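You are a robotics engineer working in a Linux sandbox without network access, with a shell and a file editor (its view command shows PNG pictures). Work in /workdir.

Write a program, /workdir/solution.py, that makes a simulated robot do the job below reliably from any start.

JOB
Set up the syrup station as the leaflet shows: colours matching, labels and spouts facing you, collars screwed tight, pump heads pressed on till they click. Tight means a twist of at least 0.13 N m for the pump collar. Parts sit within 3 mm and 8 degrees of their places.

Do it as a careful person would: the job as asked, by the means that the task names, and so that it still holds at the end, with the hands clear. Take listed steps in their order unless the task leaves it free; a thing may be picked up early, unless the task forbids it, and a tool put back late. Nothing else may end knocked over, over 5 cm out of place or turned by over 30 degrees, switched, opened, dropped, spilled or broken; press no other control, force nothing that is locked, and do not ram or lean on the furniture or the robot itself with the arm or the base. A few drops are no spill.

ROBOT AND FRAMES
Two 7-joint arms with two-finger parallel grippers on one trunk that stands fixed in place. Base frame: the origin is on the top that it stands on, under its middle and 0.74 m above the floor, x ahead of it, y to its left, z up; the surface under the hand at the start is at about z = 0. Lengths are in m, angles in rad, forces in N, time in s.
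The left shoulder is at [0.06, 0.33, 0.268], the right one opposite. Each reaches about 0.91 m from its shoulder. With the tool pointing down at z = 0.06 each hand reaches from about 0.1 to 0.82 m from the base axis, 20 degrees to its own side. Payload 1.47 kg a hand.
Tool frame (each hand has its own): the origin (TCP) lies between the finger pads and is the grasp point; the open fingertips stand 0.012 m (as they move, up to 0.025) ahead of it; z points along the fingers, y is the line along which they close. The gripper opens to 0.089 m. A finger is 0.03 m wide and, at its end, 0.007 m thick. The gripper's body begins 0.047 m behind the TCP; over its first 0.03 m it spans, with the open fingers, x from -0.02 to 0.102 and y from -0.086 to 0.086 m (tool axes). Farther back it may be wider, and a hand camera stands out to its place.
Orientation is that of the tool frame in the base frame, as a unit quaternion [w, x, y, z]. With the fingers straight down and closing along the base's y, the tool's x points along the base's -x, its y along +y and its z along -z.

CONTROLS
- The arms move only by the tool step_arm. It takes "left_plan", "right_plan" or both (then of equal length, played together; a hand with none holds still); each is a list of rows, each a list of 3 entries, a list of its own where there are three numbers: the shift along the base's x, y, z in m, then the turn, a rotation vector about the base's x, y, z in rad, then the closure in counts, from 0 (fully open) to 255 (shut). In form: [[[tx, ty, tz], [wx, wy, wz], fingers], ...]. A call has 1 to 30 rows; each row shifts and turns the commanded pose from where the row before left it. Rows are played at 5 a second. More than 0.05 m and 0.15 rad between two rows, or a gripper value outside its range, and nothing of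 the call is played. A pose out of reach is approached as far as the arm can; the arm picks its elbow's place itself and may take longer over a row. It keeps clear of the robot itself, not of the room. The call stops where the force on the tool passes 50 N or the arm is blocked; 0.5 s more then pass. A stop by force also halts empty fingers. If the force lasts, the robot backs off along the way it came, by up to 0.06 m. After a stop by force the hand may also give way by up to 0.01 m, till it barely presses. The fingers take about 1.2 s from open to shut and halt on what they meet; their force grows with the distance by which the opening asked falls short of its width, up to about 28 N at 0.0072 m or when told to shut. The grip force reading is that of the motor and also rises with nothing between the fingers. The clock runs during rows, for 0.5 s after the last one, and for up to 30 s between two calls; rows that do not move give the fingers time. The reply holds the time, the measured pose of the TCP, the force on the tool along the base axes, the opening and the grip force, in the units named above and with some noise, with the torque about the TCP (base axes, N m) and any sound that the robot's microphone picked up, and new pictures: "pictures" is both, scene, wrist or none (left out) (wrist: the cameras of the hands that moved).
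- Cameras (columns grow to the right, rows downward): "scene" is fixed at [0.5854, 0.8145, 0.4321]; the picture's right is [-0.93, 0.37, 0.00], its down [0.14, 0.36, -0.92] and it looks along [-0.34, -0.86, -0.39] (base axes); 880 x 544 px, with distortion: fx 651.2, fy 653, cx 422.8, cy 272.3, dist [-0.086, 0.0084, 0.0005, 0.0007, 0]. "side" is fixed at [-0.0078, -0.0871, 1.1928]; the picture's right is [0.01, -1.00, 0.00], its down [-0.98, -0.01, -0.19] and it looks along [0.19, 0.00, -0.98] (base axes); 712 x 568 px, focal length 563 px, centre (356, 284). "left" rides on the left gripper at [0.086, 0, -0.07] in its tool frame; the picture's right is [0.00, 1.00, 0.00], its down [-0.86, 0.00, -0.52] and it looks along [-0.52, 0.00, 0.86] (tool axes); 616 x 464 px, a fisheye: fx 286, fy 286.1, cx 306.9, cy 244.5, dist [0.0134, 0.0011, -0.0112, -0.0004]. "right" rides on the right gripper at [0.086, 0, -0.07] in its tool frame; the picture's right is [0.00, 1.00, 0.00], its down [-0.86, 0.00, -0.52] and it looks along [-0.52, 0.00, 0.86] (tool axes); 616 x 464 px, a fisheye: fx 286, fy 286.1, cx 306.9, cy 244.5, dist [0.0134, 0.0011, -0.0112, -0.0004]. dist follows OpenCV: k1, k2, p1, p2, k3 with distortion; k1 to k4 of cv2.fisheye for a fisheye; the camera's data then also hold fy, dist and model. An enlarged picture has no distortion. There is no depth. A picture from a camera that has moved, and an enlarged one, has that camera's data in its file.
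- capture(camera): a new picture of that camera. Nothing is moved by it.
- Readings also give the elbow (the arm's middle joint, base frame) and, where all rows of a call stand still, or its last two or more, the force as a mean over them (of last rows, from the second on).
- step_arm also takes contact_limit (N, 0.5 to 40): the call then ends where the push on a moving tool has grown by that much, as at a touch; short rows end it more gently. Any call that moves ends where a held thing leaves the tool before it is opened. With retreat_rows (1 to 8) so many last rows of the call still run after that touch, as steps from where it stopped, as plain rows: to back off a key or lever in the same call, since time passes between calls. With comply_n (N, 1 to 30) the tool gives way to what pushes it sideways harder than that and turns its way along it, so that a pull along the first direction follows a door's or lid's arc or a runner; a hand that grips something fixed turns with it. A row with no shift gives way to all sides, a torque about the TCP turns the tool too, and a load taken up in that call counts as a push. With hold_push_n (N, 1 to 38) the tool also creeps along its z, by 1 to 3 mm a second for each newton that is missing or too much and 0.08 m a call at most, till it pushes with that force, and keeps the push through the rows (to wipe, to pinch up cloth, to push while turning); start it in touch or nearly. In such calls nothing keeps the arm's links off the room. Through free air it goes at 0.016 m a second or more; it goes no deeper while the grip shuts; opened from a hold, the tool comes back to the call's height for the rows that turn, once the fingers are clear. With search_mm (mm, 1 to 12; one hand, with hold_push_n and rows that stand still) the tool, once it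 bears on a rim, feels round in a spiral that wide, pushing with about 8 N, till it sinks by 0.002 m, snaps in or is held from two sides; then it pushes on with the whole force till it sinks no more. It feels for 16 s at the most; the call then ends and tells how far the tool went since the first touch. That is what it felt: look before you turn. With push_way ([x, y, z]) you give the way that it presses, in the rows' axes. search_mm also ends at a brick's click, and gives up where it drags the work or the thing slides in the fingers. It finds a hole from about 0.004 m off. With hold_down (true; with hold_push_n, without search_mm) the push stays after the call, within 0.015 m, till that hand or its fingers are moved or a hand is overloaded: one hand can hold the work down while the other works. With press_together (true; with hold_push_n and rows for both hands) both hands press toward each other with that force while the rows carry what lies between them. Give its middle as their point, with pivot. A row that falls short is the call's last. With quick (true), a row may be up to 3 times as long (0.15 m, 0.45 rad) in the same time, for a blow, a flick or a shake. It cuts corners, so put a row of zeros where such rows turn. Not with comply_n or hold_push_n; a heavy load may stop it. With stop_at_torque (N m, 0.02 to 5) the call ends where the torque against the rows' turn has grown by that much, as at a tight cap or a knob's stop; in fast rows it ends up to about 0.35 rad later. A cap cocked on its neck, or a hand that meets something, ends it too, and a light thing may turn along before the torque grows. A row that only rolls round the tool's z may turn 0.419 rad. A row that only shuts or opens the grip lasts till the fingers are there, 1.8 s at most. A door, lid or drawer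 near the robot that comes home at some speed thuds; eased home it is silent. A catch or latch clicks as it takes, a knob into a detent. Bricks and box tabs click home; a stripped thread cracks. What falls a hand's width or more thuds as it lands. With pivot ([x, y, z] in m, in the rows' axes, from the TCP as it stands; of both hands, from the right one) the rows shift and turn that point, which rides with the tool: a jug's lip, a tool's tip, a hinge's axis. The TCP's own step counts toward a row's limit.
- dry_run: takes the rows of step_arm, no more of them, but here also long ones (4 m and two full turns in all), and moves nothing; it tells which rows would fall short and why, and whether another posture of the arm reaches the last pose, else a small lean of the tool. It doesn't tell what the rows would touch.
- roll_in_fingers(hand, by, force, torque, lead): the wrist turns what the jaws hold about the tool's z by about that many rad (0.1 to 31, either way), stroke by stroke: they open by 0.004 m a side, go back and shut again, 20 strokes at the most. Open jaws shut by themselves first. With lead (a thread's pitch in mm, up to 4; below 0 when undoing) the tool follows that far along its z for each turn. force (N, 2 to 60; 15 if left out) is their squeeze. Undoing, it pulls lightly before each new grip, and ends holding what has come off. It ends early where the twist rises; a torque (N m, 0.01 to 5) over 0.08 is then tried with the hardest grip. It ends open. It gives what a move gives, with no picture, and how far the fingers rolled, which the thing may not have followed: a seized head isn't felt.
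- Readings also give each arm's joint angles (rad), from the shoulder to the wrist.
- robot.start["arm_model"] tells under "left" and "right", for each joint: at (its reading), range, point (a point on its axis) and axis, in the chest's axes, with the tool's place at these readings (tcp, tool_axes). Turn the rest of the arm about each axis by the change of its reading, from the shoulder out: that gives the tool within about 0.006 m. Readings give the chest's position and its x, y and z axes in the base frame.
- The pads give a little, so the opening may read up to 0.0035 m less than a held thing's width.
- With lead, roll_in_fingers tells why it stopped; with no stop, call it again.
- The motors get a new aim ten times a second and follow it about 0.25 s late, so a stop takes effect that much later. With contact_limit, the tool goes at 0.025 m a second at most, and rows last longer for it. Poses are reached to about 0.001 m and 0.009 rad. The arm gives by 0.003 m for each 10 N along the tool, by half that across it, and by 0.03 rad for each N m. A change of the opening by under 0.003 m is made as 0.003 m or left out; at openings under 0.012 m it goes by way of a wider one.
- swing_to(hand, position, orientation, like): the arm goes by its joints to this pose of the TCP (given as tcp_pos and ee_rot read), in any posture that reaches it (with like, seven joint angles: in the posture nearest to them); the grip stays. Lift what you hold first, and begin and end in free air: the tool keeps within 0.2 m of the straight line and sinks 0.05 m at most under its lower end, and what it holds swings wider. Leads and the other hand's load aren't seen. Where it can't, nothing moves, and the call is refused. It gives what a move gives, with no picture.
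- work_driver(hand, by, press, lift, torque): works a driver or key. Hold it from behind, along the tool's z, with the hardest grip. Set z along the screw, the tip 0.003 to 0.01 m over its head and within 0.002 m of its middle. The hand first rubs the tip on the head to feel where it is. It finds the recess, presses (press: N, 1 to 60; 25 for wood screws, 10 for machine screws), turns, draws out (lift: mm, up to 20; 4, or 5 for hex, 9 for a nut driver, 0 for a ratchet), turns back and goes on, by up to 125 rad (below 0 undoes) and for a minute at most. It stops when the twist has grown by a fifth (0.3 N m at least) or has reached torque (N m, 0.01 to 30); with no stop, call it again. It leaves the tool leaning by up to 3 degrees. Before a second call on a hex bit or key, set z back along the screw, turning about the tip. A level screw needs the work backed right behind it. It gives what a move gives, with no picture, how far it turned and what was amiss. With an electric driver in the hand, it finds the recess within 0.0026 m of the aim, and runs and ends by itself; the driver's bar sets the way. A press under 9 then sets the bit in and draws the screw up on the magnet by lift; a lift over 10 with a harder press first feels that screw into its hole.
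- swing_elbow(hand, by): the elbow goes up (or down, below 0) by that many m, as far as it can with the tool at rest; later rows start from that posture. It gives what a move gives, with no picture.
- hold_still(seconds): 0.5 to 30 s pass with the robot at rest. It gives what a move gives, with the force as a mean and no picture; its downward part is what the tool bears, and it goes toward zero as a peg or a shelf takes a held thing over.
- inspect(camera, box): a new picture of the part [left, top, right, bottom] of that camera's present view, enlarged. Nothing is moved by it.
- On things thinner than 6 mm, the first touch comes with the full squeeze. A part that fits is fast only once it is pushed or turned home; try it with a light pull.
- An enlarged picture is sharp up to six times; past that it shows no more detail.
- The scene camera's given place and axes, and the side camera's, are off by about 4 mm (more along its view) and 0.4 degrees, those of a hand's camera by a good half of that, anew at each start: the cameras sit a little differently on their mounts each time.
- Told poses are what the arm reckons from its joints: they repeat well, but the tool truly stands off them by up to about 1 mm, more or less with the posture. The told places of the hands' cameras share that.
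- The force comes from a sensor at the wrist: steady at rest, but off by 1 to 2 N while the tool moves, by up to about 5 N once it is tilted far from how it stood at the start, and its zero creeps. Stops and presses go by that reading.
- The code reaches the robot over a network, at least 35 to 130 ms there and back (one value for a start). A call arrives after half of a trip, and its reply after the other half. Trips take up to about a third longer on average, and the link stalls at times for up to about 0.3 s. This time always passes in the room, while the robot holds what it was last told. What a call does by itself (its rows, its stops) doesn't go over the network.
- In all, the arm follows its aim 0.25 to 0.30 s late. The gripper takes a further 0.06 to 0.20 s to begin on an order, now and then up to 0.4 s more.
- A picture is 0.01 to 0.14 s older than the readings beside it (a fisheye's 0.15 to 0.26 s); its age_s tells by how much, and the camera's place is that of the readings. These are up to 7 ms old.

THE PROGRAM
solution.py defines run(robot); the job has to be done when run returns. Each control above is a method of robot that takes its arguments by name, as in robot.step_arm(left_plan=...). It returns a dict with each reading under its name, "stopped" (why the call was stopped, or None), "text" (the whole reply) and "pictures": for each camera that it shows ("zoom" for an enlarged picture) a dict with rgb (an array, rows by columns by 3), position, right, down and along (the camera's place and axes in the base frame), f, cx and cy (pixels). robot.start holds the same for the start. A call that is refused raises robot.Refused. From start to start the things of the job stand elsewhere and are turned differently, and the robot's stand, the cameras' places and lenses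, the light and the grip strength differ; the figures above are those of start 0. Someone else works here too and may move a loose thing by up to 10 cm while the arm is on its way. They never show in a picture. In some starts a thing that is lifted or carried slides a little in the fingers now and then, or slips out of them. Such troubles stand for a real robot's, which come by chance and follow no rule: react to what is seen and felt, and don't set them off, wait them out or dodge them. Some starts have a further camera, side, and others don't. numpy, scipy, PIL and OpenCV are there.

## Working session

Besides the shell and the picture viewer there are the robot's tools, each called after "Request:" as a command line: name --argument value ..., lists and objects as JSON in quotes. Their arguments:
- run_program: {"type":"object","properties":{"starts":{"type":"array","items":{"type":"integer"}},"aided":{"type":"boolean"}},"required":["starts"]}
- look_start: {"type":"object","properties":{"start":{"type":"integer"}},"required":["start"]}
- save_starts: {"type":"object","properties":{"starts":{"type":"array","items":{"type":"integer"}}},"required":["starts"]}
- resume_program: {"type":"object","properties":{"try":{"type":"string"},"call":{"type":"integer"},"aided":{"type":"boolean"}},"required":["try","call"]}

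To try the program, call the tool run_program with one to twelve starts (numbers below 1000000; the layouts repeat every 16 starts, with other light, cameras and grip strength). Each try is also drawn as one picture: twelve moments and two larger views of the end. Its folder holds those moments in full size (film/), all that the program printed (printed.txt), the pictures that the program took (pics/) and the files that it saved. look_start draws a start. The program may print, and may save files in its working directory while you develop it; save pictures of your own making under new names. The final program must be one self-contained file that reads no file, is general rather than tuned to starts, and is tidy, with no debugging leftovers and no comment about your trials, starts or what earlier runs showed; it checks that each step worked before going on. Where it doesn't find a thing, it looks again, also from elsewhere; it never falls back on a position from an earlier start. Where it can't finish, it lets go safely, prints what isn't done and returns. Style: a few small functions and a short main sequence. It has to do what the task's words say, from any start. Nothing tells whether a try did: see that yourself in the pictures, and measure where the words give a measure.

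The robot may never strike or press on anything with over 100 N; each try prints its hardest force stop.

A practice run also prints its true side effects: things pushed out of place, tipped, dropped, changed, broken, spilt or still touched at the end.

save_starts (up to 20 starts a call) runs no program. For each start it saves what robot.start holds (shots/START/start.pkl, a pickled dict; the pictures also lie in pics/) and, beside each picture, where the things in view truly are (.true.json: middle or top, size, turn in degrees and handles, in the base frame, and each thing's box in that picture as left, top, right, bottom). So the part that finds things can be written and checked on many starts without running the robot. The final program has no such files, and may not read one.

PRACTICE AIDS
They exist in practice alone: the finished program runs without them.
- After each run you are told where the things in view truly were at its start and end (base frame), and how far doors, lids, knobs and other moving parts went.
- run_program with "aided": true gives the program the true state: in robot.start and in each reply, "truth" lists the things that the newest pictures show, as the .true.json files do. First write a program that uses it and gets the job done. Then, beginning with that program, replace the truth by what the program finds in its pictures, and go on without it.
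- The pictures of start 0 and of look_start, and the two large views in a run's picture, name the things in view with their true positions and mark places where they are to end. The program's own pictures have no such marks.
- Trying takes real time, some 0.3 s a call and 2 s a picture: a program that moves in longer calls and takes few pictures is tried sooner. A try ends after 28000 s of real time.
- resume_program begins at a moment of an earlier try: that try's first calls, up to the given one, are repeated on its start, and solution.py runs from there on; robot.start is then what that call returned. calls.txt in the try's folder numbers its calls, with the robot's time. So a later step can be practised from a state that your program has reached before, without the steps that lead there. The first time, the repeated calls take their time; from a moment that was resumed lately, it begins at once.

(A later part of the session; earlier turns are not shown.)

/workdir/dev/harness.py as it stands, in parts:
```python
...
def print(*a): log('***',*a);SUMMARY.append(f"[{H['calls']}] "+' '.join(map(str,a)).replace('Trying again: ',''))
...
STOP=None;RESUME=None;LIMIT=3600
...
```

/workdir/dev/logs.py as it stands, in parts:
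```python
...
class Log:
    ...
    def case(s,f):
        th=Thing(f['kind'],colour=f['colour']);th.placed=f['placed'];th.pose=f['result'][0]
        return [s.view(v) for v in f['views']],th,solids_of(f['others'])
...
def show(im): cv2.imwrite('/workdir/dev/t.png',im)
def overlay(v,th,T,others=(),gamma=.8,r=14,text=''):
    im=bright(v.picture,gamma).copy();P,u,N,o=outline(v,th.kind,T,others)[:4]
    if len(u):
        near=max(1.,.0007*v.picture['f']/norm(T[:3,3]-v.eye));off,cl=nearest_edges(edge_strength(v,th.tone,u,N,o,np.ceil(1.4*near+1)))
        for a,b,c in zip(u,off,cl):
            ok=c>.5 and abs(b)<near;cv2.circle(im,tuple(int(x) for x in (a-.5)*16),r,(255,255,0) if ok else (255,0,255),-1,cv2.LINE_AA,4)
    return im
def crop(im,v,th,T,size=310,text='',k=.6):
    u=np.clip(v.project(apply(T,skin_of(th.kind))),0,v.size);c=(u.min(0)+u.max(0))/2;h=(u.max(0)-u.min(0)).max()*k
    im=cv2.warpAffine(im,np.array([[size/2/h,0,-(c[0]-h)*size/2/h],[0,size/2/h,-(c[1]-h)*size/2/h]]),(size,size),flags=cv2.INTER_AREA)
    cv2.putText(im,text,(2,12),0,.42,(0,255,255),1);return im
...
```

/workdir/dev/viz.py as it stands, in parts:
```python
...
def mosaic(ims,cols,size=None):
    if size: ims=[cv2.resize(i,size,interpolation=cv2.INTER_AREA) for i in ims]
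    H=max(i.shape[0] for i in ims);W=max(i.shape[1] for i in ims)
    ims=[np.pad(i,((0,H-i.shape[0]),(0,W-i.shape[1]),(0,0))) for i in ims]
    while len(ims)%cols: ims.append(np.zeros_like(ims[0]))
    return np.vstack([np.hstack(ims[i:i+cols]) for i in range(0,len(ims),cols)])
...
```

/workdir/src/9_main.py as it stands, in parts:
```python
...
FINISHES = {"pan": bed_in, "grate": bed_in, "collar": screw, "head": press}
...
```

```bash
. /workdir/dev/env; cd /workdir; dev/lg 026_start3 0 9999 200 | sed 's/\["\(left\|right\) joints allow[^"]*"//'
```

```text
[762 0s] ==== advance green head 12 cpu 1 rss None
[762 0s] go_over green head l c0.0 pitch0 sw0.0 sh0 at [348.7 -0.8 229.5]
[771 1309s] reach locate l green head ok 0.88 at [346.3 1.2 164. ] moved [-2.4 2.1 0. ] err [-0.2 1.8 -0. ] -0.4deg tilt 1
[775 1317s] in row 17 (left hand): touch [([ 0.5, 1. , -0.8])] 
[775 1317s] proud -> green head 4.1 force [ 0.5 1. -0.8]
[776 1319s] PUSH 12 None [([347.1, 0.7, 215.8])] ] [([-0.8, 3.3, 11.9])]
[777 1322s] PUSH 22 None [([347.3, 0.9, 210.8])] , 'heard: snap'] [([-2.2, 4.2, 12.6])]
[777 1322s] step_arm stopped: None heard: snap [([-2.2, 4.2, 12.6])] 
[779 1330s] in row 28 (left hand): touch [([ 0.2, 0.9, -0.5])] 
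[779 1330s] proud -> green head -1.6 force [ 0.2 0.9 -0.5]
[784 1333s] check locate l green head ok 0.82 at [346.6 1.9 157.9] moved [0.3 0.7 0. ] err [ 0.1 2.5 -2.1] -0.3deg !!
[784 1333s] ==== advance yellow head 13 cpu 3 rss 91
[784 1333s] go_over yellow head l c0.3 pitch0 sw0.0 sh0 at [451.9 57.3 38.5]
[794 1352s] reach locate l yellow head ok 0.93 at [450. 59.3 0. ] moved [-1.9 2. 0. ] err [-2. 0.4 0. ] 0.2deg 
[798 1357s] grip -> width 28.2
[800 1360s] ==== advance yellow head 13 cpu 6 rss 122
[800 1360s] go_over yellow head l c0.2 pitch0 sw0.0 sh0 at [349. -87.5 207.5]
[801 1363s] SWING off by 0.15
[802 1366s] SWING off by 0.16
[806 1367s] load yellow head 0.86 0.89 0.89 0.88 0.88 0.86 shift [ 0.7 -1.3 -0.9] turn [-0. -0.1 1.3] width 28.2 err [ 1.6 -1.6 1.9] -0.5deg tilt 1
[810 1371s] load yellow head 0.80 0.86 0.86 0.73 0.85 0.46 0.49 0.87 shift [ 1. -0.3 -0.9] turn [-0. -0.1 0.4] width 28.2 err [ 0.6 -1.8 2.4] -0.6deg tilt 1 !!
[811 1371s] line_up locate l pump ok 0.70 at [347.8 -90.6 132. ] moved [-1.2 -3.2 0. ] err [-0.2 -1.6 -0. ] 
[815 1374s] load yellow head 0.86 0.87 0.87 0.87 0.68 0.86 shift [-1.2 0.5 0.7] turn [ 0. 0.1 -0.2] width 28.2 err [ 1.2 -0.9 1.7] -0.3deg tilt 1
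[816 1374s] line_up locate l pump ok 0.76 at [348. -90.6 132. ] moved [0.2 0. 0. ] err [-0. -1.6 -0. ] 
[820 1380s] PUSH 14 None [([349.7, -91.5, 203. ])] ] [([-2.7, 3.9, 14.3])]
[820 1380s] seat -> tool-target [ 0.7 -1.9 -3.3] force [-2.7 3.9 14.3]
[826 1385s] check locate l yellow head ok 0.78 at [349.2 -91. 164. ] moved [ 1.2 -0.4 0. ] err [ 1.7 -1.4 -0. ] -0.4deg tilt 1
[826 1385s] ==== advance yellow head 13 cpu 9 rss 124
[826 1385s] go_over yellow head r c0.0 pitch0 sw0.0 sh0 at [349.2 -91. 229.5]
[828 1390s] SWING off by 0.22
[829 1393s] SWING off by 0.77
[830 1395s] SWING off by 0.17
[832 1400s] SWING off by 0.36
[841 1410s] reach locate r yellow head ok 0.85 at [346. -89.7 164. ] moved [-3.1 1.2 0. ] err [-1.5 -0.1 -0. ] -0.4deg tilt 1
[845 1418s] in row 16 (right hand): touch [([-0.9, -0.9, 0.3])] 
[845 1418s] proud -> yellow head 4.6 force [-0.9 -0.9 0.3]
[846 1421s] PUSH 12 None [([347.4, -89.5, 216.4])] ] [([-3.7, -2.9, 12.1])]
[847 1423s] PUSH 22 None [([348.3, -88.7, 215.6])] ] [([-5.3, -4.7, 21.9])]
[848 1425s] PUSH 30 None [([349. , -88.7, 211.6])] , 'heard: snap'] [([-7.3, -8.2, 30.1])]
[848 1425s] step_arm stopped: None heard: snap [([-7.3, -8.2, 30.1])] 
[850 1432s] in row 21 (right hand): touch [([-1. , -0.7, 0.3])] 
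[850 1432s] proud -> yellow head -0.5 force [-1. -0.7 0.3]
[855 1436s] check locate r yellow head ok 0.91 at [347. -88.7 159. ] moved [1. 1.1 0. ] err [-1.5 -0.1 -1. ] -0.3deg 
[855 1436s] ==== advance red head 11 cpu 11 rss 124
[855 1436s] go_over red head r c0.1 pitch0 sw0.0 sh0 at [346.1 94.8 202.5]
[864 1445s] reach locate r red head ok 0.87 at [344.3 86.6 164. ] moved [-1.8 -8.3 0. ] err [-1.2 -0.1 -0. ] -0.0deg tilt 1
[868 1450s] grip -> width 28.2
[870 1453s] ==== advance red head 11 cpu 12 rss 126
[873 1454s] load red head 0.91 0.96 0.91 shift [-0. 0.2 -0.8] turn [ 0. -0. -0.4] width 28.2 err [-1.4 -0.3 0.5] 0.2deg tilt 1
[873 1454s] go_over red head r c1.5 pitch0 sw0.0 sh0 at [348.9 89.5 206.7]
[878 1456s] load red head 0.94 0.96 0.96 shift [-0. 0.1 0.1] turn [ 0. 0. -0.] width 28.2 err [-1.3 -0.4 0.1] 0.2deg tilt 1
[882 1459s] load red head 0.93 0.96 0.95 shift [ 0.1 -0. 0.1] turn [-0. 0. 0.] width 28.2 err [-1.4 -0.3 0.1] 0.2deg tilt 1
[883 1459s] line_up locate r pump ok 0.44 at [346.4 91.3 132. ] moved [-2.5 2.1 0. ] err [ 0.4 49.3 -3. ] tilt 38 !!
[887 1461s] load red head 0.95 0.95 shift [-0.2 0. -0.1] turn [0. 0. 0.1] width 28.2 err [-1.2 -0.2 -0. ] 0.1deg tilt 1
[888 1461s] line_up locate r pump ok 0.42 at [338.1 89.1 132. ] moved [-8.2 -2.2 0. ] err [-7.9 47.1 -3. ] tilt 38 !!
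[892 1464s] load red head 0.93 0.96 0.95 shift [ 0.1 -0.1 0. ] turn [ 0. -0. -0.] width 28.2 err [-1.7 -0.6 -0.1] 0.2deg tilt 1
[893 1464s] line_up locate r pump ok 0.44 at [339.5 89.1 132. ] moved [ 1.4 -0. 0. ] err [-6.5 47.1 -3. ] tilt 38 !!
[896 1468s] seat -> tool-target [ 0.5 -0.7 -1.7] force [-0.9 -0.5 -0.1]
[897 1469s] step_arm stopped: None heard: thud [([-0.7, -0.4, 0. ])] 
[902 1472s] check locate r red head NO 0.09 at [339. 88.7 164. ] moved [-0.5 -0.4 0. ] err [-8.5 98.3 4. ] -1.9deg tilt 4 !!
[902 1472s] *** Trying again: the red head does not sit right
[902 1472s] ==== advance red head 11 cpu 13 rss 127
[905 1474s] look_for locate r rack ok 0.72 at [311.4 -0.5 0. ] moved [-0.1 -0.4 0. ] err [-0.6 0.5 0. ] 0.1deg 
[906 1474s] look_for locate r red head ok 0.82 at [230.1 375.9 27. ] moved [ 0.9 -0.4 -0. ] err [42.6 1.1 27. ] 180.0deg tilt 180 !!
[906 1474s] go_over red head r c1.1 pitch14 sw0.0 sh5 at [230. 371.8 45.2]
[916 1497s] reach locate r red head ok 0.93 at [231.9 373.4 27. ] moved [ 1.8 -2.5 0. ] err [44.4 -1.4 27. ] 180.0deg tilt 180 !!
[920 1502s] grip -> width 14.7
[922 1506s] ==== advance red head 11 cpu 23 rss 127
[931 1520s] load red head 0.99 shift [-2.4 0.7 -1.5] turn [ 0. 0. -0.] width 14.7 err [-39.6 -27.7 15.6] 136.0deg tilt 90 !!
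[934 1526s] grip -> width 28.2
[937 1534s] ==== advance red head 11 cpu 24 rss 161
[940 1536s] load red head 0.98 shift [ 0.6 -0.8 0.4] turn [-0. 0. 0.8] width 28.2 err [-36.7 -28.9 13.5] 129.9deg tilt 90 !!
[940 1536s] go_over red head l c0.2 pitch0 sw0.0 sh0 at [339.7 89.7 207.9]
[949 1548s] load red head 0.80 0.80 0.80 0.82 0.78 0.25 0.54 0.80 shift [-0.4 -0.4 -0.3] turn [ 0. -0.1 -0.1] width 28.2 err [ 1.5 -1.1 1.5] 0.1deg 
[953 1551s] load red head 0.81 0.82 0.81 0.83 0.77 0.44 0.50 0.81 shift [ 0.4 -0.3 0. ] turn [-0. 0. -0.2] width 28.2 err [ 0.8 -0.9 1.2] 0.3deg 
[954 1551s] line_up locate l pump NO 0.19 at [339.7 86.6 132. ] moved [ 0.6 -2.3 0. ] err [-6.3 44.6 -3. ] tilt 38 !!
[954 1551s] *** Trying again: the pump can't be made out under the red head
[956 1554s] ==== advance red head 11 cpu 25 rss 161
[959 1554s] look_for locate l rack ok 0.88 at [311. -2. 0.] moved [0.3 0.4 0. ] err [-1. -1. 0.] -0.3deg 
[962 1557s] load red head 0.79 0.79 0.80 0.80 0.66 0.23 0.54 0.80 shift [-0.1 0.4 0. ] turn [ 0. -0. 0.2] width 28.2 err [ 1.3 -1. 1.2] 0.1deg 
[962 1557s] go_over red head l c1.7 pitch0 sw0.0 sh0 at [339.8 88.2 207.7]
[967 1560s] load red head 0.80 0.80 0.80 0.81 0.63 0.24 0.50 0.81 shift [-0.5 -0.2 -0.2] turn [0. 0. 0.1] width 28.2 err [ 1.2 -1. 1.1] -0.4deg tilt 1
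[971 1563s] load red head 0.81 0.81 0.81 0.81 0.74 0.29 0.48 0.81 shift [ 0.6 -0.1 0. ] turn [-0. 0. -0.] width 28.2 err [ 0.8 -1.7 1.5] -0.4deg tilt 1
[972 1563s] line_up locate l pump NO 0.17 at [340.3 86.3 132. ] moved [ 0.9 -0.9 0. ] err [-5.7 44.3 -3. ] tilt 38 !!
[972 1563s] *** Trying again: the pump can't be made out under the red head
[974 1565s] ==== advance red head 11 cpu 29 rss 161
[977 1566s] look_for locate l rack ok 0.87 at [311.2 -2.2 0. ] moved [0.1 0.3 0. ] err [-0.8 -1.2 0. ] -0.3deg 
[980 1569s] load red head 0.80 0.79 0.80 0.81 0.74 0.31 0.52 0.80 shift [-0.4 0.1 0.1] turn [ 0. -0. -0.] width 28.2 err [ 1.6 -0.9 1.5] -0.4deg tilt 1
[980 1569s] go_over red head l c3.2 pitch0 sw0.0 sh0 at [339.7 88.3 207.6]
[985 1571s] load red head 0.79 0.79 0.78 0.81 0.74 0.23 0.53 0.79 shift [ 0. 0. -0.] turn [ 0. -0. -0.] width 28.2 err [ 1.6 -0.8 1.5] -0.4deg tilt 1
[989 1575s] load red head 0.81 0.81 0.81 0.81 0.75 0.35 0.49 0.81 shift [ 0.5 0. -0.1] turn [-0. 0. 0.] width 28.2 err [ 1.2 -0.9 1.3] -0.4deg tilt 1
[990 1575s] line_up locate l pump NO 0.21 at [341. 85.8 132. ] moved [ 1.5 -1.3 0. ] err [-5. 43.8 -3. ] tilt 38 !!
[990 1575s] *** Trying again: the pump can't be made out under the red head
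[992 1577s] ==== advance red head 11 cpu 32 rss 161
[995 1578s] look_for locate l rack ok 0.86 at [311.1 -2.1 0. ] moved [0.1 0.3 0. ] err [-0.9 -1.1 0. ] -0.2deg 
[998 1580s] load red head 0.81 0.81 0.81 0.83 0.77 0.28 0.53 0.82 shift [-0.5 -0. 0.1] turn [ 0. -0. 0.] width 28.2 err [ 1.6 -0.9 0.8] -0.4deg tilt 1
[998 1580s] go_over red head l c1.5 pitch0 sw0.0 sh0 at [180.2 -58.8 38.5]
[1003 1590s] load red head 0.98 shift [ 0.6 0. -0.6] turn [-0. -0. 5.3] width 27.5 err [ 0.4 -0.9 2.7] -0.4deg tilt 1
[1003 1590s] *** Trying again: the red head has slid between the jaws
[1003 1590s] ==== advance red head 11 cpu 40 rss 161
[1006 1592s] load red head 0.98 shift [-0. 0.1 0. ] turn [ 0. 0. -0.] width 27.5 err [ 0.4 -0.8 2.7] -0.4deg tilt 1
[1006 1592s] go_over red head l c1.4 pitch0 sw0.0 sh0 at [180.7 -58.9 38. ]
[1011 1601s] load red head 0.98 shift [-0. -0.1 -0.1] turn [ 0. -0. 0.] width 27.5 err [ 0.6 -0.9 2.7] -0.1deg tilt 1
[1015 1613s] in row 6 (left hand): touch [([ 0.6, 0.3, -1. ])] 
[1018 1619s] ==== advance red head 11 cpu 48 rss 161
[1021 1620s] look_for locate l red head ok 0.87 at [180. -60.2 0. ] moved [-0.2 -0. 0. ] err [ 0.5 -1.2 0. ] -0.4deg 
[1021 1620s] go_over red head l c1.5 pitch0 sw0.0 sh0 at [180. -60.2 38.5]
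[1032 1654s] reach locate l red head ok 0.92 at [178.1 -58.8 0. ] moved [-1.9 1.4 0. ] err [-1.4 0.2 0. ] -0.2deg 
[1036 1660s] grip -> width 28.2
[1038 1663s] ==== advance red head 11 cpu 64 rss 161
[1041 1664s] load red head 0.94 0.95 0.94 shift [ 0.9 -0.9 -0.3] turn [-0. -0. -0.6] width 28.2 err [-1.8 0.3 1.1] 0.0deg tilt 1
[1041 1664s] go_over red head l c0.7 pitch0 sw0.0 sh0 at [338.7 86. 207.2]
[1046 1667s] load red head 0.96 shift [ 0.1 -0.2 -0. ] turn [ 0. -0. -0.1] width 28.2 err [-1.9 0.7 1.4] -0.2deg 
[1050 1670s] load red head 0.97 shift [-0.3 -0.1 -0.1] turn [-0. 0. 0.] width 28.2 err [-2. 0.6 1.6] -0.2deg 
[1051 1670s] line_up locate l pump ok 0.45 at [333.8 89.7 132. ] moved [-5.5 2.6 0. ] err [-12.2 47.7 -3. ] tilt 38 !!
[1055 1672s] load red head 0.97 shift [0.2 0.4 0. ] turn [-0. -0. -0.1] width 28.2 err [-1.8 0.1 0.7] -0.1deg 
[1056 1672s] line_up locate l pump ok 0.53 at [335. 87.6 132. ] moved [ 1.2 -2.1 0. ] err [-11. 45.6 -3. ] tilt 38 !!
[1060 1675s] load red head 0.96 shift [-0.1 -0.5 0. ] turn [0. 0. 0.] width 28.2 err [-1.7 0.6 0.6] -0.2deg 
[1061 1675s] line_up locate l pump ok 0.52 at [336. 87.1 132. ] moved [ 1. -0.5 0. ] err [-10. 45.1 -3. ] tilt 38 !!
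[1064 1679s] seat -> tool-target [ 0.5 -0.3 -2. ] force [ 0.6 0.4 -1.3]
[1070 1683s] check locate l red head NO 0.05 at [332.9 86.5 164. ] moved [-3.1 -0.5 0. ] err [-14.6 96.1 4. ] -2.3deg tilt 4 !!
[1070 1683s] *** Trying again: the red head does not sit right
[1070 1683s] ==== advance red head 11 cpu 66 rss 161
[1073 1684s] look_for locate l rack ok 0.83 at [310.3 -0.7 0. ] moved [-0.1 -0.2 0. ] err [-1.7 0.3 0. ] -0.3deg 
[1074 1684s] look_for locate l red head NO 0.40 at [314.9 306. 14. ] moved [-0.8 0.1 0. ] err [-1.7 7.1 28. ] 20.9deg tilt 67 !!
[1075 1684s] look_for locate l red head NO 0.52 at [313.8 292. 27. ] moved [-0.2 0. -0. ] err [-2.8 -7. 41. ] 12.5deg tilt 67 !!
[1076 1697s] choose_view -> left [379.9 180.3 359.7] yaw 135
[1079 1698s] look_for locate l red head NO 0.45 at [315.5 305.3 14. ] moved [0.1 0.4 0. ] err [-1.1 6.4 28. ] 17.5deg tilt 67 !!
[1080 1698s] look_for locate l red head NO 0.43 at [315.7 284.4 0. ] moved [ 0.2 -0. 0. ] err [ -0.9 -14.6 14. ] 17.5deg tilt 67 !!
[1081 1709s] choose_view -> left [ 260.6 -179.1 360. ] yaw 45
[1085 1720s] choose_view -> left [260.1 419.1 359.5] yaw 90
[1088 1721s] look_for locate l red head NO 0.47 at [316.6 301.8 14. ] moved [ 0.5 -0.4 0. ] err [-0. 2.9 28. ] 16.6deg tilt 67 !!
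[1089 1721s] look_for locate l red head NO 0.40 at [315.1 285.6 0. ] moved [ 1.6 -2.3 0. ] err [ -1.5 -13.3 14. ] 21.5deg tilt 67 !!
[1093 1739s] choose_view -> right [ 259.8 -420.1 360.6] yaw -90
[1097 1751s] choose_view -> right [139.5 -60. 360.6] yaw -180
[1100 1752s] look_for locate r red head NO 0.38 at [313.4 284.7 0. ] moved [2.4 0.6 0. ] err [ -3.2 -14.3 14. ] 9.8deg tilt 67 !!
[1101 1752s] look_for locate r red head NO 0.26 at [326.5 304.9 14. ] moved [ 1.2 -0.4 0. ] err [ 9.9 6. 28. ] -14.1deg tilt 67 !!
[1103 1766s] choose_view -> right [ 379.9 -420.8 360.1] yaw -90
[1106 1775s] choose_view -> right [379. 180.6 359.8] yaw 0
[1109 1776s] look_for locate r red head NO 0.49 at [315.5 305.6 14. ] moved [-0.3 -0.4 0. ] err [-1.1 6.6 28. ] 21.5deg tilt 67 !!
[1110 1776s] look_for locate r red head ok 0.65 at [312.5 290. 27. ] moved [-0.8 -1.4 -0. ] err [-4.1 -9. 41. ] 15.4deg tilt 67 !!
[1110 1776s] go_over red head l c1.8 pitch14 sw0.0 sh0 at [316.7 289.8 45.2]
[1126 1819s] reach locate l red head NO 0.47 at [313.5 287.5 27. ] moved [ 1. -2.4 0. ] err [ -3.1 -11.4 41. ] 16.9deg tilt 67 !!
[1126 1819s] *** Trying again: the red head is not where it was
[1128 1824s] ==== advance red head 11 cpu 132 rss 161
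[1131 1825s] look_for locate l red head NO 0.59 at [316.4 305.4 14. ] moved [ 0.2 -0.2 0. ] err [-0.2 6.4 28. ] 16.9deg tilt 67 !!
[1132 1825s] look_for locate l red head NO 0.45 at [312.7 285.4 27. ] moved [-0.6 -2.4 0. ] err [ -3.9 -13.6 41. ] 17.5deg tilt 67 !!
[1133 1825s] look_for locate l red head NO 0.45 at [312.7 285.4 27. ] moved [-5. -0.7 27. ] err [ -3.9 -13.6 41. ] 17.6deg tilt 67 !!
[1134 1825s] look_for locate l red head NO 0.45 at [314.7 265.7 14. ] moved [-0.5 0.5 0. ] err [ -1.9 -33.2 28. ] 17.2deg tilt 67 !!
[1135 1836s] choose_view -> left [380.6 61. 359.5] yaw 0
[1138 1838s] look_for locate l red head NO 0.54 at [314.3 292. 27. ] moved [-0.1 0.1 0. ] err [-2.3 -6.9 41. ] 12.5deg tilt 67 !!
[1139 1838s] look_for locate l red head NO 0.53 at [314.1 292. 27. ] moved [-0.4 -0.2 0. ] err [-2.5 -7. 41. ] 12.5deg tilt 67 !!
[1140 1838s] look_for locate l red head NO 0.43 at [315.6 268.6 14. ] moved [-0.9 0.4 0. ] err [ -1. -30.3 28. ] 17.9deg tilt 67 !!
[1141 1838s] look_for locate l red head NO 0.21 at [307. 303.9 14. ] moved [-1.9 -0.6 0. ] err [-9.6 5. 28. ] 46.1deg tilt 67 !!
[1142 1850s] choose_view -> left [ 260.1 -180. 359.9] yaw 45
[1146 1862s] choose_view -> left [380.9 419.5 359.8] yaw 90
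[1149 1863s] look_for locate l red head ok 0.64 at [314.9 303.4 14. ] moved [0.3 0.2 0. ] err [-1.7 4.4 28. ] 16.8deg tilt 67 !!
[1149 1863s] go_over red head l c2.2 pitch0 sw0.0 sh0 at [314.9 307.4 29.7]
[1159 1884s] reach locate l red head ok 0.49 at [314.7 303.6 14. ] moved [-0.1 0.2 0. ] err [-1.9 4.7 28. ] 16.3deg tilt 67 !!
[1164 1891s] *** Trying again: the jaws missed the red head
[1166 1894s] ==== advance red head 11 cpu 165 rss 186
[1166 1894s] go_over red head l c2.5 pitch0 sw0.0 sh0 at [315.2 307.6 29.5]
[1176 1911s] reach locate l red head NO 0.47 at [312.9 307.2 14. ] moved [-2.3 3.6 0.2] err [-0.4 8.4 28. ] 18.0deg tilt 67 !!
< truncated lines 165-398 >
....0deg tilt 67 !!
[1749 3031s] look_for locate r red head NO 0.40 at [267.4 296.5 27. ] moved [-3.3 2.3 27. ] err [ 1.7 14.4 41. ] 19.1deg tilt 67 !!
[1750 3031s] look_for locate r red head NO 0.40 at [270. 294.5 0. ] moved [-0.4 2.3 0. ] err [ 4.2 12.4 14. ] 18.6deg tilt 67 !!
[1751 3031s] look_for locate r red head NO 0.36 at [265.9 274.3 14. ] moved [-0.6 -0.7 0. ] err [ 0.2 -7.9 28. ] -150.2deg tilt 67 !!
[1752 3044s] choose_view -> right [379.8 -59.2 360.2] yaw -0
[1755 3045s] look_for locate r red head NO 0.47 at [260.9 279.7 14. ] moved [2.5 3.8 0. ] err [-4.8 -2.4 28. ] 17.0deg tilt 67 !!
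[1756 3045s] look_for locate r red head NO 0.30 at [271.1 291.7 0. ] moved [0.8 1.4 0. ] err [ 5.4 9.6 14. ] 22.3deg tilt 67 !!
[1757 3045s] look_for locate r red head NO 0.24 at [274.3 285.1 0. ] moved [ 4.7 -4.4 0. ] err [ 8.6 2.9 14. ] 14.0deg tilt 67 !!
[1758 3055s] choose_view -> right [ 260.4 -420.2 360.1] yaw -90
[1761 3056s] look_for locate r red head NO 0.29 at [269.8 288.2 0. ] moved [2.2 5.4 0. ] err [ 4.1 6. 14. ] 28.3deg tilt 67 !!
[1763 3067s] choose_view -> right [258.6 180.2 360.4] yaw -45
[1766 3068s] look_for locate r red head NO 0.53 at [262.6 277.8 14. ] moved [1.6 0.9 0. ] err [-3.1 -4.3 28. ] 17.4deg tilt 67 !!
[1767 3068s] look_for locate r red head NO 0.38 at [273.6 292.8 0. ] moved [1.2 0.9 0. ] err [ 7.9 10.6 14. ] 21.2deg tilt 67 !!
[1768 3068s] look_for locate r red head NO 0.40 at [269.5 294.2 0. ] moved [ 3.7 1.3 -27. ] err [ 3.8 12. 14. ] 21.5deg tilt 67 !!
[1774 3091s] choose_view -> left [260.5 420.2 359.5] yaw 90
[1777 3092s] look_for locate l red head ok 0.62 at [269.4 286.7 27. ] moved [ 0.5 0.1 -0. ] err [ 3.7 4.6 41. ] 13.0deg tilt 67 !!
[1777 3092s] go_over red head r c5.7 pitch0 sw0.0 sh0 at [269.4 286.7 42.2]
[1788 3125s] review locate r red head NO 0.37 at [267.3 296.4 27. ] moved [-2.1 9.7 0. ] err [ 1.5 14.3 41. ] 18.8deg tilt 67 !!
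[1788 3125s] *** Trying again: no longer in its place: red head
[1788 3125s] ==== advance red head 11 cpu 710 rss 202
[1791 3127s] look_for locate r red head NO 0.58 at [262.4 276.1 14. ] moved [-2.6 0.1 0. ] err [-3.3 -6. 28. ] 17.0deg tilt 67 !!
[1792 3127s] look_for locate r red head NO 0.40 at [267.8 296.3 27. ] moved [-3.1 4.4 27. ] err [ 2. 14.2 41. ] 19.0deg tilt 67 !!
[1793 3127s] look_for locate r red head NO 0.39 at [270.4 294.4 0. ] moved [ 3.4 -0.2 -27. ] err [ 4.7 12.3 14. ] 18.8deg tilt 67 !!
[1794 3139s] choose_view -> right [380.5 -59.3 360.2] yaw -0
[1797 3140s] look_for locate r red head NO 0.46 at [260.8 279.8 14. ] moved [2. 3.5 0. ] err [-5. -2.3 28. ] 17.0deg tilt 67 !!
[1798 3140s] look_for locate r red head NO 0.31 at [270.6 292. 0. ] moved [0.6 1.6 0. ] err [ 4.9 9.8 14. ] 22.3deg tilt 67 !!
[1799 3140s] look_for locate r red head NO 0.24 at [274.2 285.1 0. ] moved [ 4.7 -4.4 0. ] err [ 8.4 3. 14. ] 14.9deg tilt 67 !!
[1800 3150s] choose_view -> right [ 260.9 -420.3 360.3] yaw -90
[1803 3151s] look_for locate r red head NO 0.27 at [269.9 287.7 0. ] moved [2.7 5.5 0. ] err [ 4.2 5.6 14. ] 28.0deg tilt 67 !!
[1805 3161s] choose_view -> right [261.1 178.6 360. ] yaw -45
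[1808 3162s] look_for locate r red head NO 0.54 at [262.2 277.6 14. ] moved [0.2 1.6 0. ] err [-3.5 -4.6 28. ] 17.5deg tilt 67 !!
[1809 3162s] look_for locate r red head NO 0.40 at [269.5 294. 0. ] moved [-2. 1.2 0. ] err [ 3.8 11.9 14. ] 22.0deg tilt 67 !!
[1810 3162s] look_for locate r red head NO 0.38 at [273.9 292.2 0. ] moved [3.1 2.6 0. ] err [ 8.2 10.1 14. ] 21.0deg tilt 67 !!
[1816 3185s] choose_view -> left [259.2 420. 360.2] yaw 90
[1819 3186s] look_for locate l red head ok 0.61 at [269.3 286.7 27. ] moved [ 0.3 -0. 0. ] err [ 3.6 4.6 41. ] 13.0deg tilt 67 !!
[1819 3186s] go_over red head r c5.7 pitch0 sw0.0 sh0 at [269.3 286.7 42.2]
[1830 3219s] review locate r red head NO 0.38 at [266.9 296.6 27. ] moved [-2.4 9.9 0. ] err [ 1.2 14.5 41. ] 18.8deg tilt 67 !!
[1830 3219s] *** Trying again: no longer in its place: red head
[1830 3219s] ==== advance red head 11 cpu 755 rss 202
[1833 3222s] look_for locate r red head NO 0.57 at [262.1 276.1 14. ] moved [-2.1 -0. 0. ] err [-3.7 -6. 28. ] 16.8deg tilt 67 !!
[1834 3222s] look_for locate r red head NO 0.39 at [267.6 296.5 27. ] moved [-3. 4.2 27. ] err [ 1.9 14.3 41. ] 19.0deg tilt 67 !!
[1835 3222s] look_for locate r red head NO 0.41 at [270.2 294.6 0. ] moved [ 4. 1.5 -27. ] err [ 4.5 12.5 14. ] 18.7deg tilt 67 !!
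[1836 3222s] look_for locate r red head NO 0.37 at [266.3 274.4 14. ] moved [-0.4 -0.7 0. ] err [ 0.6 -7.8 28. ] -150.1deg tilt 67 !!
[1837 3233s] choose_view -> right [380. -59.3 360.3] yaw -0
[1840 3234s] look_for locate r red head NO 0.45 at [260.7 279.9 14. ] moved [3. 3.8 0. ] err [-5. -2.2 28. ] 17.1deg tilt 67 !!
[1841 3234s] look_for locate r red head NO 0.28 at [275.4 290.8 0. ] moved [ 8.2 -3.5 -27. ] err [ 9.7 8.6 14. ] 22.2deg tilt 67 !!
[1842 3234s] look_for locate r red head NO 0.25 at [277.1 283.8 0. ] moved [ 9.7 -10.9 -27. ] err [11.4 1.6 14. ] 11.8deg tilt 67 !!
[1843 3234s] look_for locate r red head NO 0.21 at [275.7 305. 14. ] moved [ 0.6 -2.1 0. ] err [ 9.9 22.9 28. ] 2.3deg tilt 67 !!
[1844 3243s] choose_view -> right [ 259.2 -420.2 359.9] yaw -90
[1847 3244s] look_for locate r red head NO 0.27 at [269.9 288. 0. ] moved [2.2 4.6 0. ] err [ 4.2 5.8 14. ] 27.7deg tilt 67 !!
[1849 3254s] choose_view -> right [258.5 179.6 360.3] yaw -45
[1852 3255s] look_for locate r red head NO 0.54 at [262.5 277.7 14. ] moved [1.2 1.1 0. ] err [-3.2 -4.5 28. ] 17.5deg tilt 67 !!
[1853 3255s] look_for locate r red head NO 0.39 at [273.8 292.5 0. ] moved [1.4 0.5 0. ] err [ 8.1 10.4 14. ] 21.4deg tilt 67 !!
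[1854 3255s] look_for locate r red head NO 0.38 at [274.2 292.2 0. ] moved [2.6 3.6 0. ] err [ 8.4 10.1 14. ] 21.0deg tilt 67 !!
[1860 3278s] choose_view -> left [259.4 419.9 359.8] yaw 90
[1863 3279s] look_for locate l red head ok 0.61 at [269.4 286.7 27. ] moved [ 0.6 -0. 0. ] err [ 3.7 4.6 41. ] 12.9deg tilt 67 !!
[1863 3279s] go_over red head r c5.7 pitch0 sw0.0 sh0 at [269.4 286.7 42.2]
[1866 3298s] SWING off by 0.19
[1874 3309s] review locate r red head NO 0.38 at [266.9 296.2 27. ] moved [-2.5 9.5 -0. ] err [ 1.2 14.1 41. ] 18.8deg tilt 67 !!
[1874 3309s] *** Trying again: no longer in its place: red head
[1874 3309s] ==== advance red head 11 cpu 798 rss 202
[1877 3312s] look_for locate r red head NO 0.56 at [262. 275.8 14. ] moved [-0.4 -0.8 0. ] err [-3.8 -6.4 28. ] 16.8deg tilt 67 !!
[1878 3312s] look_for locate r red head NO 0.41 at [270.2 294.2 0. ] moved [-0.3 2.2 0. ] err [ 4.4 12. 14. ] 18.6deg tilt 67 !!
[1879 3312s] look_for locate r red head NO 0.40 at [270.3 294.4 0. ] moved [-0.8 0.7 0. ] err [ 4.6 12.3 14. ] 19.1deg tilt 67 !!
[1880 3312s] look_for locate r red head NO 0.36 at [266.2 274. 14. ] moved [-0.6 -0.7 0. ] err [ 0.5 -8.2 28. ] -150.1deg tilt 67 !!
[1881 3323s] choose_view -> right [380. -59.2 359.7] yaw 0
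[1884 3324s] look_for locate r red head NO 0.31 at [270.5 292.2 0. ] moved [0.6 2. 0. ] err [ 4.8 10. 14. ] 22.4deg tilt 67 !!
[1885 3324s] look_for locate r red head NO 0.45 at [260.5 280. 14. ] moved [ 2.9 3.9 -0. ] err [-5.2 -2.2 28. ] 16.9deg tilt 67 !!
[1886 3324s] look_for locate r red head NO 0.22 at [266. 294.1 27. ] moved [-1.3 -0.1 0. ] err [ 0.3 11.9 41. ] 10.5deg tilt 67 !!
[1887 3324s] look_for locate r red head NO 0.23 at [275.4 305.4 14. ] moved [ 0.5 -1.5 0. ] err [ 9.7 23.3 28. ] 3.0deg tilt 67 !!
[1888 3334s] choose_view -> right [ 260.8 -419.4 360. ] yaw -90
[1892 3345s] choose_view -> right [261.3 178.7 360.4] yaw -45
[1895 3346s] look_for locate r red head NO 0.53 at [262.2 277.5 14. ] moved [1.8 1.3 0. ] err [-3.5 -4.6 28. ] 17.5deg tilt 67 !!
[1896 3346s] look_for locate r red head NO 0.40 at [269.4 294. 0. ] moved [-0.9 1.4 0. ] err [ 3.7 11.8 14. ] 21.9deg tilt 67 !!
[1897 3346s] look_for locate r red head NO 0.39 at [273.6 292.2 0. ] moved [1.7 3.4 0. ] err [ 7.8 10.1 14. ] 21.0deg tilt 67 !!
[1903 3366s] choose_view -> left [259.1 419.7 359.6] yaw 90
[1906 3368s] look_for locate l red head ok 0.61 at [269.4 286.8 27. ] moved [0.5 0.1 0. ] err [ 3.7 4.7 41. ] 13.0deg tilt 67 !!
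[1906 3368s] go_over red head r c5.7 pitch0 sw0.0 sh0 at [269.4 286.8 42.2]
[1909 3387s] SWING off by 0.16
[1917 3397s] review locate r red head NO 0.38 at [266.8 296.2 27. ] moved [-2.6 9.4 0. ] err [ 1.1 14.1 41. ] 18.9deg tilt 67 !!
[1917 3397s] *** Trying again: no longer in its place: red head
[1917 3397s] ==== advance red head 11 cpu 840 rss 202
[1920 3400s] look_for locate r red head NO 0.56 at [262. 275.8 14. ] moved [-2.3 0.1 0. ] err [-3.7 -6.3 28. ] 16.9deg tilt 67 !!
[1921 3400s] look_for locate r red head NO 0.40 at [270.3 294.2 0. ] moved [-0.3 2.5 0. ] err [ 4.5 12.1 14. ] 18.6deg tilt 67 !!
[1922 3400s] look_for locate r red head NO 0.40 at [270.1 294.1 0. ] moved [ 4. 1.1 -27. ] err [ 4.3 11.9 14. ] 18.3deg tilt 67 !!
[1923 3400s] look_for locate r red head NO 0.37 at [275.7 313.8 14. ] moved [0.1 0.8 0. ] err [10. 31.6 28. ] 18.2deg tilt 67 !!
[1924 3411s] choose_view -> right [380.1 -58.6 360.4] yaw 0
[1927 3412s] look_for locate r red head NO 0.46 at [260.5 279.7 14. ] moved [ 2.6 3.9 -0. ] err [-5.2 -2.5 28. ] 17.1deg tilt 67 !!
[1928 3412s] look_for locate r red head NO 0.23 at [267.1 295.8 27. ] moved [-0.2 1.4 0. ] err [ 1.4 13.7 41. ] 13.8deg tilt 67 !!
[1929 3412s] look_for locate r red head NO 0.23 at [267. 295.9 27. ] moved [-0.3 2.3 -0. ] err [ 1.3 13.8 41. ] 13.7deg tilt 67 !!
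[1930 3421s] choose_view -> right [ 259.4 -420.4 359.8] yaw -90
[1933 3422s] look_for locate r red head NO 0.26 at [267.7 296.8 27. ] moved [ 0.1 14.8 27. ] err [ 1.9 14.7 41. ] 9.0deg tilt 67 !!
[1935 3432s] choose_view -> right [260.9 178.7 360.1] yaw -45
[1938 3433s] look_for locate r red head NO 0.52 at [262.6 277.9 14. ] moved [1.9 2.2 0. ] err [-3.1 -4.3 28. ] 17.5deg tilt 67 !!
[1939 3433s] look_for locate r red head NO 0.40 at [269.7 294.4 0. ] moved [-0.5 1. 0. ] err [ 3.9 12.2 14. ] 22.0deg tilt 67 !!
[1940 3433s] look_for locate r red head NO 0.40 at [269.6 294. 0. ] moved [ 4.4 0.7 -27. ] err [ 3.9 11.8 14. ] 21.2deg tilt 67 !!
[1946 3455s] choose_view -> left [261.1 419.5 359.3] yaw 90
[1949 3456s] look_for locate l red head ok 0.61 at [269.5 286.9 27. ] moved [0.5 0. 0. ] err [ 3.7 4.7 41. ] 13.0deg tilt 67 !!
[1949 3456s] go_over red head r c5.7 pitch0 sw0.0 sh0 at [269.5 286.9 42.2]
[1960 3488s] review locate r red head NO 0.37 at [267.3 296.5 27. ] moved [-2.1 9.6 -0. ] err [ 1.6 14.3 41. ] 18.9deg tilt 67 !!
[1960 3488s] *** Trying again: no longer in its place: red head
[1960 3488s] ==== advance red head 11 cpu 883 rss 202
[1963 3491s] look_for locate r red head NO 0.55 at [262.6 276.2 14. ] moved [-2.6 -0.1 0. ] err [-3.1 -6. 28. ] 17.2deg tilt 67 !!
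[1964 3491s] look_for locate r red head NO 0.41 at [270.4 294.5 0. ] moved [-0.5 2.5 0. ] err [ 4.7 12.4 14. ] 18.6deg tilt 67 !!
[1965 3491s] look_for locate r red head NO 0.39 at [270.5 294.6 0. ] moved [-0.5 2.8 0. ] err [ 4.7 12.5 14. ] 18.8deg tilt 67 !!
[1966 3491s] look_for locate r red head NO 0.35 at [266.4 274.3 14. ] moved [-0.7 -0.8 0. ] err [ 0.7 -7.9 28. ] -149.9deg tilt 67 !!
[1967 3502s] choose_view -> right [381.5 -60.9 360.2] yaw 0
[1970 3503s] look_for locate r red head NO 0.25 at [277.6 283.6 0. ] moved [ 7.5 -6.8 0. ] err [11.9 1.5 14. ] 14.2deg tilt 67 !!
[1971 3503s] look_for locate r red head NO 0.46 at [261.1 279.7 14. ] moved [3.5 3.7 0. ] err [-4.6 -2.4 28. ] 16.9deg tilt 67 !!
[1972 3503s] look_for locate r red head NO 0.24 at [267.5 296.1 27. ] moved [0.2 2.1 0. ] err [ 1.7 13.9 41. ] 13.5deg tilt 67 !!
[1973 3503s] look_for locate r red head NO 0.18 at [275.6 305.5 14. ] moved [ 1.1 -2.4 0. ] err [ 9.9 23.4 28. ] 3.0deg tilt 67 !!
[1974 3513s] choose_view -> right [ 260.9 -419.3 359.9] yaw -90
[1977 3514s] look_for locate r red head NO 0.29 at [269.7 288.1 0. ] moved [2.3 5.7 0. ] err [ 3.9 5.9 14. ] 28.1deg tilt 67 !!
[1979 3525s] choose_view -> right [260.8 180.2 359.8] yaw -45
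[1982 3526s] look_for locate r red head NO 0.53 at [262.6 277.8 14. ] moved [-0.7 2.1 -0. ] err [-3.1 -4.4 28. ] 17.5deg tilt 67 !!
[1983 3526s] look_for locate r red head NO 0.39 at [269.7 294.2 0. ] moved [-0.7 1. 0. ] err [ 3.9 12.1 14. ] 21.9deg tilt 67 !!
[1984 3526s] look_for locate r red head NO 0.40 at [269.9 294. 0. ] moved [ 3.9 0.9 -27. ] err [ 4.2 11.9 14. ] 21.5deg tilt 67 !!
[1990 3550s] choose_view -> left [259.7 420.4 360. ] yaw 90
[1993 3551s] look_for locate l red head ok 0.60 at [269.7 287.1 27. ] moved [ 0.7 -0.1 0. ] err [ 4. 5. 41.] 13.1deg tilt 67 !!
[1993 3551s] go_over red head r c5.7 pitch0 sw0.0 sh0 at [269.7 287.1 42.2]
[2004 3581s] review locate r red head NO 0.37 at [267. 296.5 27. ] moved [-2.7 9.4 -0. ] err [ 1.3 14.4 41. ] 18.9deg tilt 67 !!
[2004 3581s] *** Trying again: no longer in its place: red head
[2004 3581s] ==== advance red head 11 cpu 930 rss 202
[2007 3584s] look_for locate r red head NO 0.56 at [262.6 276.1 14. ] moved [ 0.2 -0.6 0. ] err [-3.2 -6. 28. ] 17.2deg tilt 67 !!
[2008 3584s] look_for locate r red head NO 0.40 at [270.1 294.6 0. ] moved [-0.2 2.6 0. ] err [ 4.4 12.4 14. ] 18.6deg tilt 67 !!
[2009 3584s] look_for locate r red head NO 0.40 at [270.2 294.7 0. ] moved [-0.1 2. 0. ] err [ 4.5 12.5 14. ] 18.9deg tilt 67 !!
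[2010 3596s] choose_view -> right [379.9 -59.3 360.6] yaw 0
[2013 3598s] look_for locate r red head NO 0.47 at [260.7 279.7 14. ] moved [2.6 3.8 0. ] err [-5. -2.4 28. ] 17.0deg tilt 67 !!
[2014 3598s] look_for locate r red head NO 0.30 at [270.7 291.9 0. ] moved [0.7 1.6 0. ] err [ 4.9 9.7 14. ] 22.3deg tilt 67 !!
[2015 3598s] look_for locate r red head NO 0.24 at [267.2 296. 27. ] moved [-0. 2. 0.] err [ 1.5 13.9 41. ] 13.4deg tilt 67 !!
[2016 3608s] choose_view -> right [ 260.3 -419.7 360.7] yaw -90
[2019 3609s] look_for locate r red head NO 0.26 at [269.9 287. 0. ] moved [2.6 4.6 0. ] err [ 4.1 4.8 14. ] 26.1deg tilt 67 !!
[2021 3619s] choose_view -> right [261.3 179.1 360.5] yaw -45
[2024 3620s] look_for locate r red head NO 0.54 at [262.4 277.7 14. ] moved [-0.2 1.3 0. ] err [-3.3 -4.4 28. ] 17.5deg tilt 67 !!
[2025 3620s] look_for locate r red head NO 0.39 at [269.6 294.2 0. ] moved [-1. 2.4 0. ] err [ 3.8 12.1 14. ] 21.8deg tilt 67 !!
[2026 3620s] look_for locate r red head NO 0.40 at [269.6 294.1 0. ] moved [-0.9 3.1 0. ] err [ 3.8 12. 14. ] 21.7deg tilt 67 !!
[2032 3644s] choose_view -> left [260.1 419.5 360.1] yaw 90
[2035 3645s] look_for locate l red head ok 0.61 at [269.4 287.2 27. ] moved [0.7 0.2 0. ] err [ 3.6 5. 41. ] 13.0deg tilt 67 !!
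[2035 3645s] go_over red head r c5.7 pitch0 sw0.0 sh0 at [269.4 287.2 42.2]
[2046 3676s] review locate r red head NO 0.37 at [266.9 296.5 27. ] moved [-2.5 9.4 -0. ] err [ 1.1 14.4 41. ] 18.8deg tilt 67 !!
[2046 3676s] *** Trying again: no longer in its place: red head
[2046 3676s] ==== advance red head 11 cpu 980 rss 202
[2046 3676s] stop asked
[2046 3676s] end
```

```bash
. /workdir/dev/env; cd /workdir
cd dev; cat > /tmp/t7.py <<'EOF'
import sys;sys.path.insert(0,'/workdir/dev')
from logs import *
L=Log('026_start3');out=[];seen=set()
for f in L.fits:
    if f['kind']=='head' and f['call'] in (1074,1079,1088,1109,1126,1138,1149,1159,1176) and f['call'] not in seen and 'locate' in f['who']:
        seen.add(f['call']);f=max([x for x in L.fits if x['call']==f['call'] and 'locate' in x['who']],key=lambda x:x['result'][1]);vs,th,oth=L.case(f);U=f['result'][0]
        out.append(crop(overlay(vs[0],th,U,oth,.6),vs[0],th,U,330,f"{f['call']} {f['result'][1]:.2f}",k=.8))
        t=[t for t in f['truth'] if t['name']=='pump head' and t['tilt']>30]
print(t)
show(mosaic(out,3))
EOF
python /tmp/t7.py
```

```text
[{'name': 'pump head', 'centre': [0.335, 0.293, 0.009], 'size': [0.028, 0.073, 0.027], 'yaw': 75.0, 'tilt': 67, 'foot_top_z': [-0.014, 0.032]}]
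```

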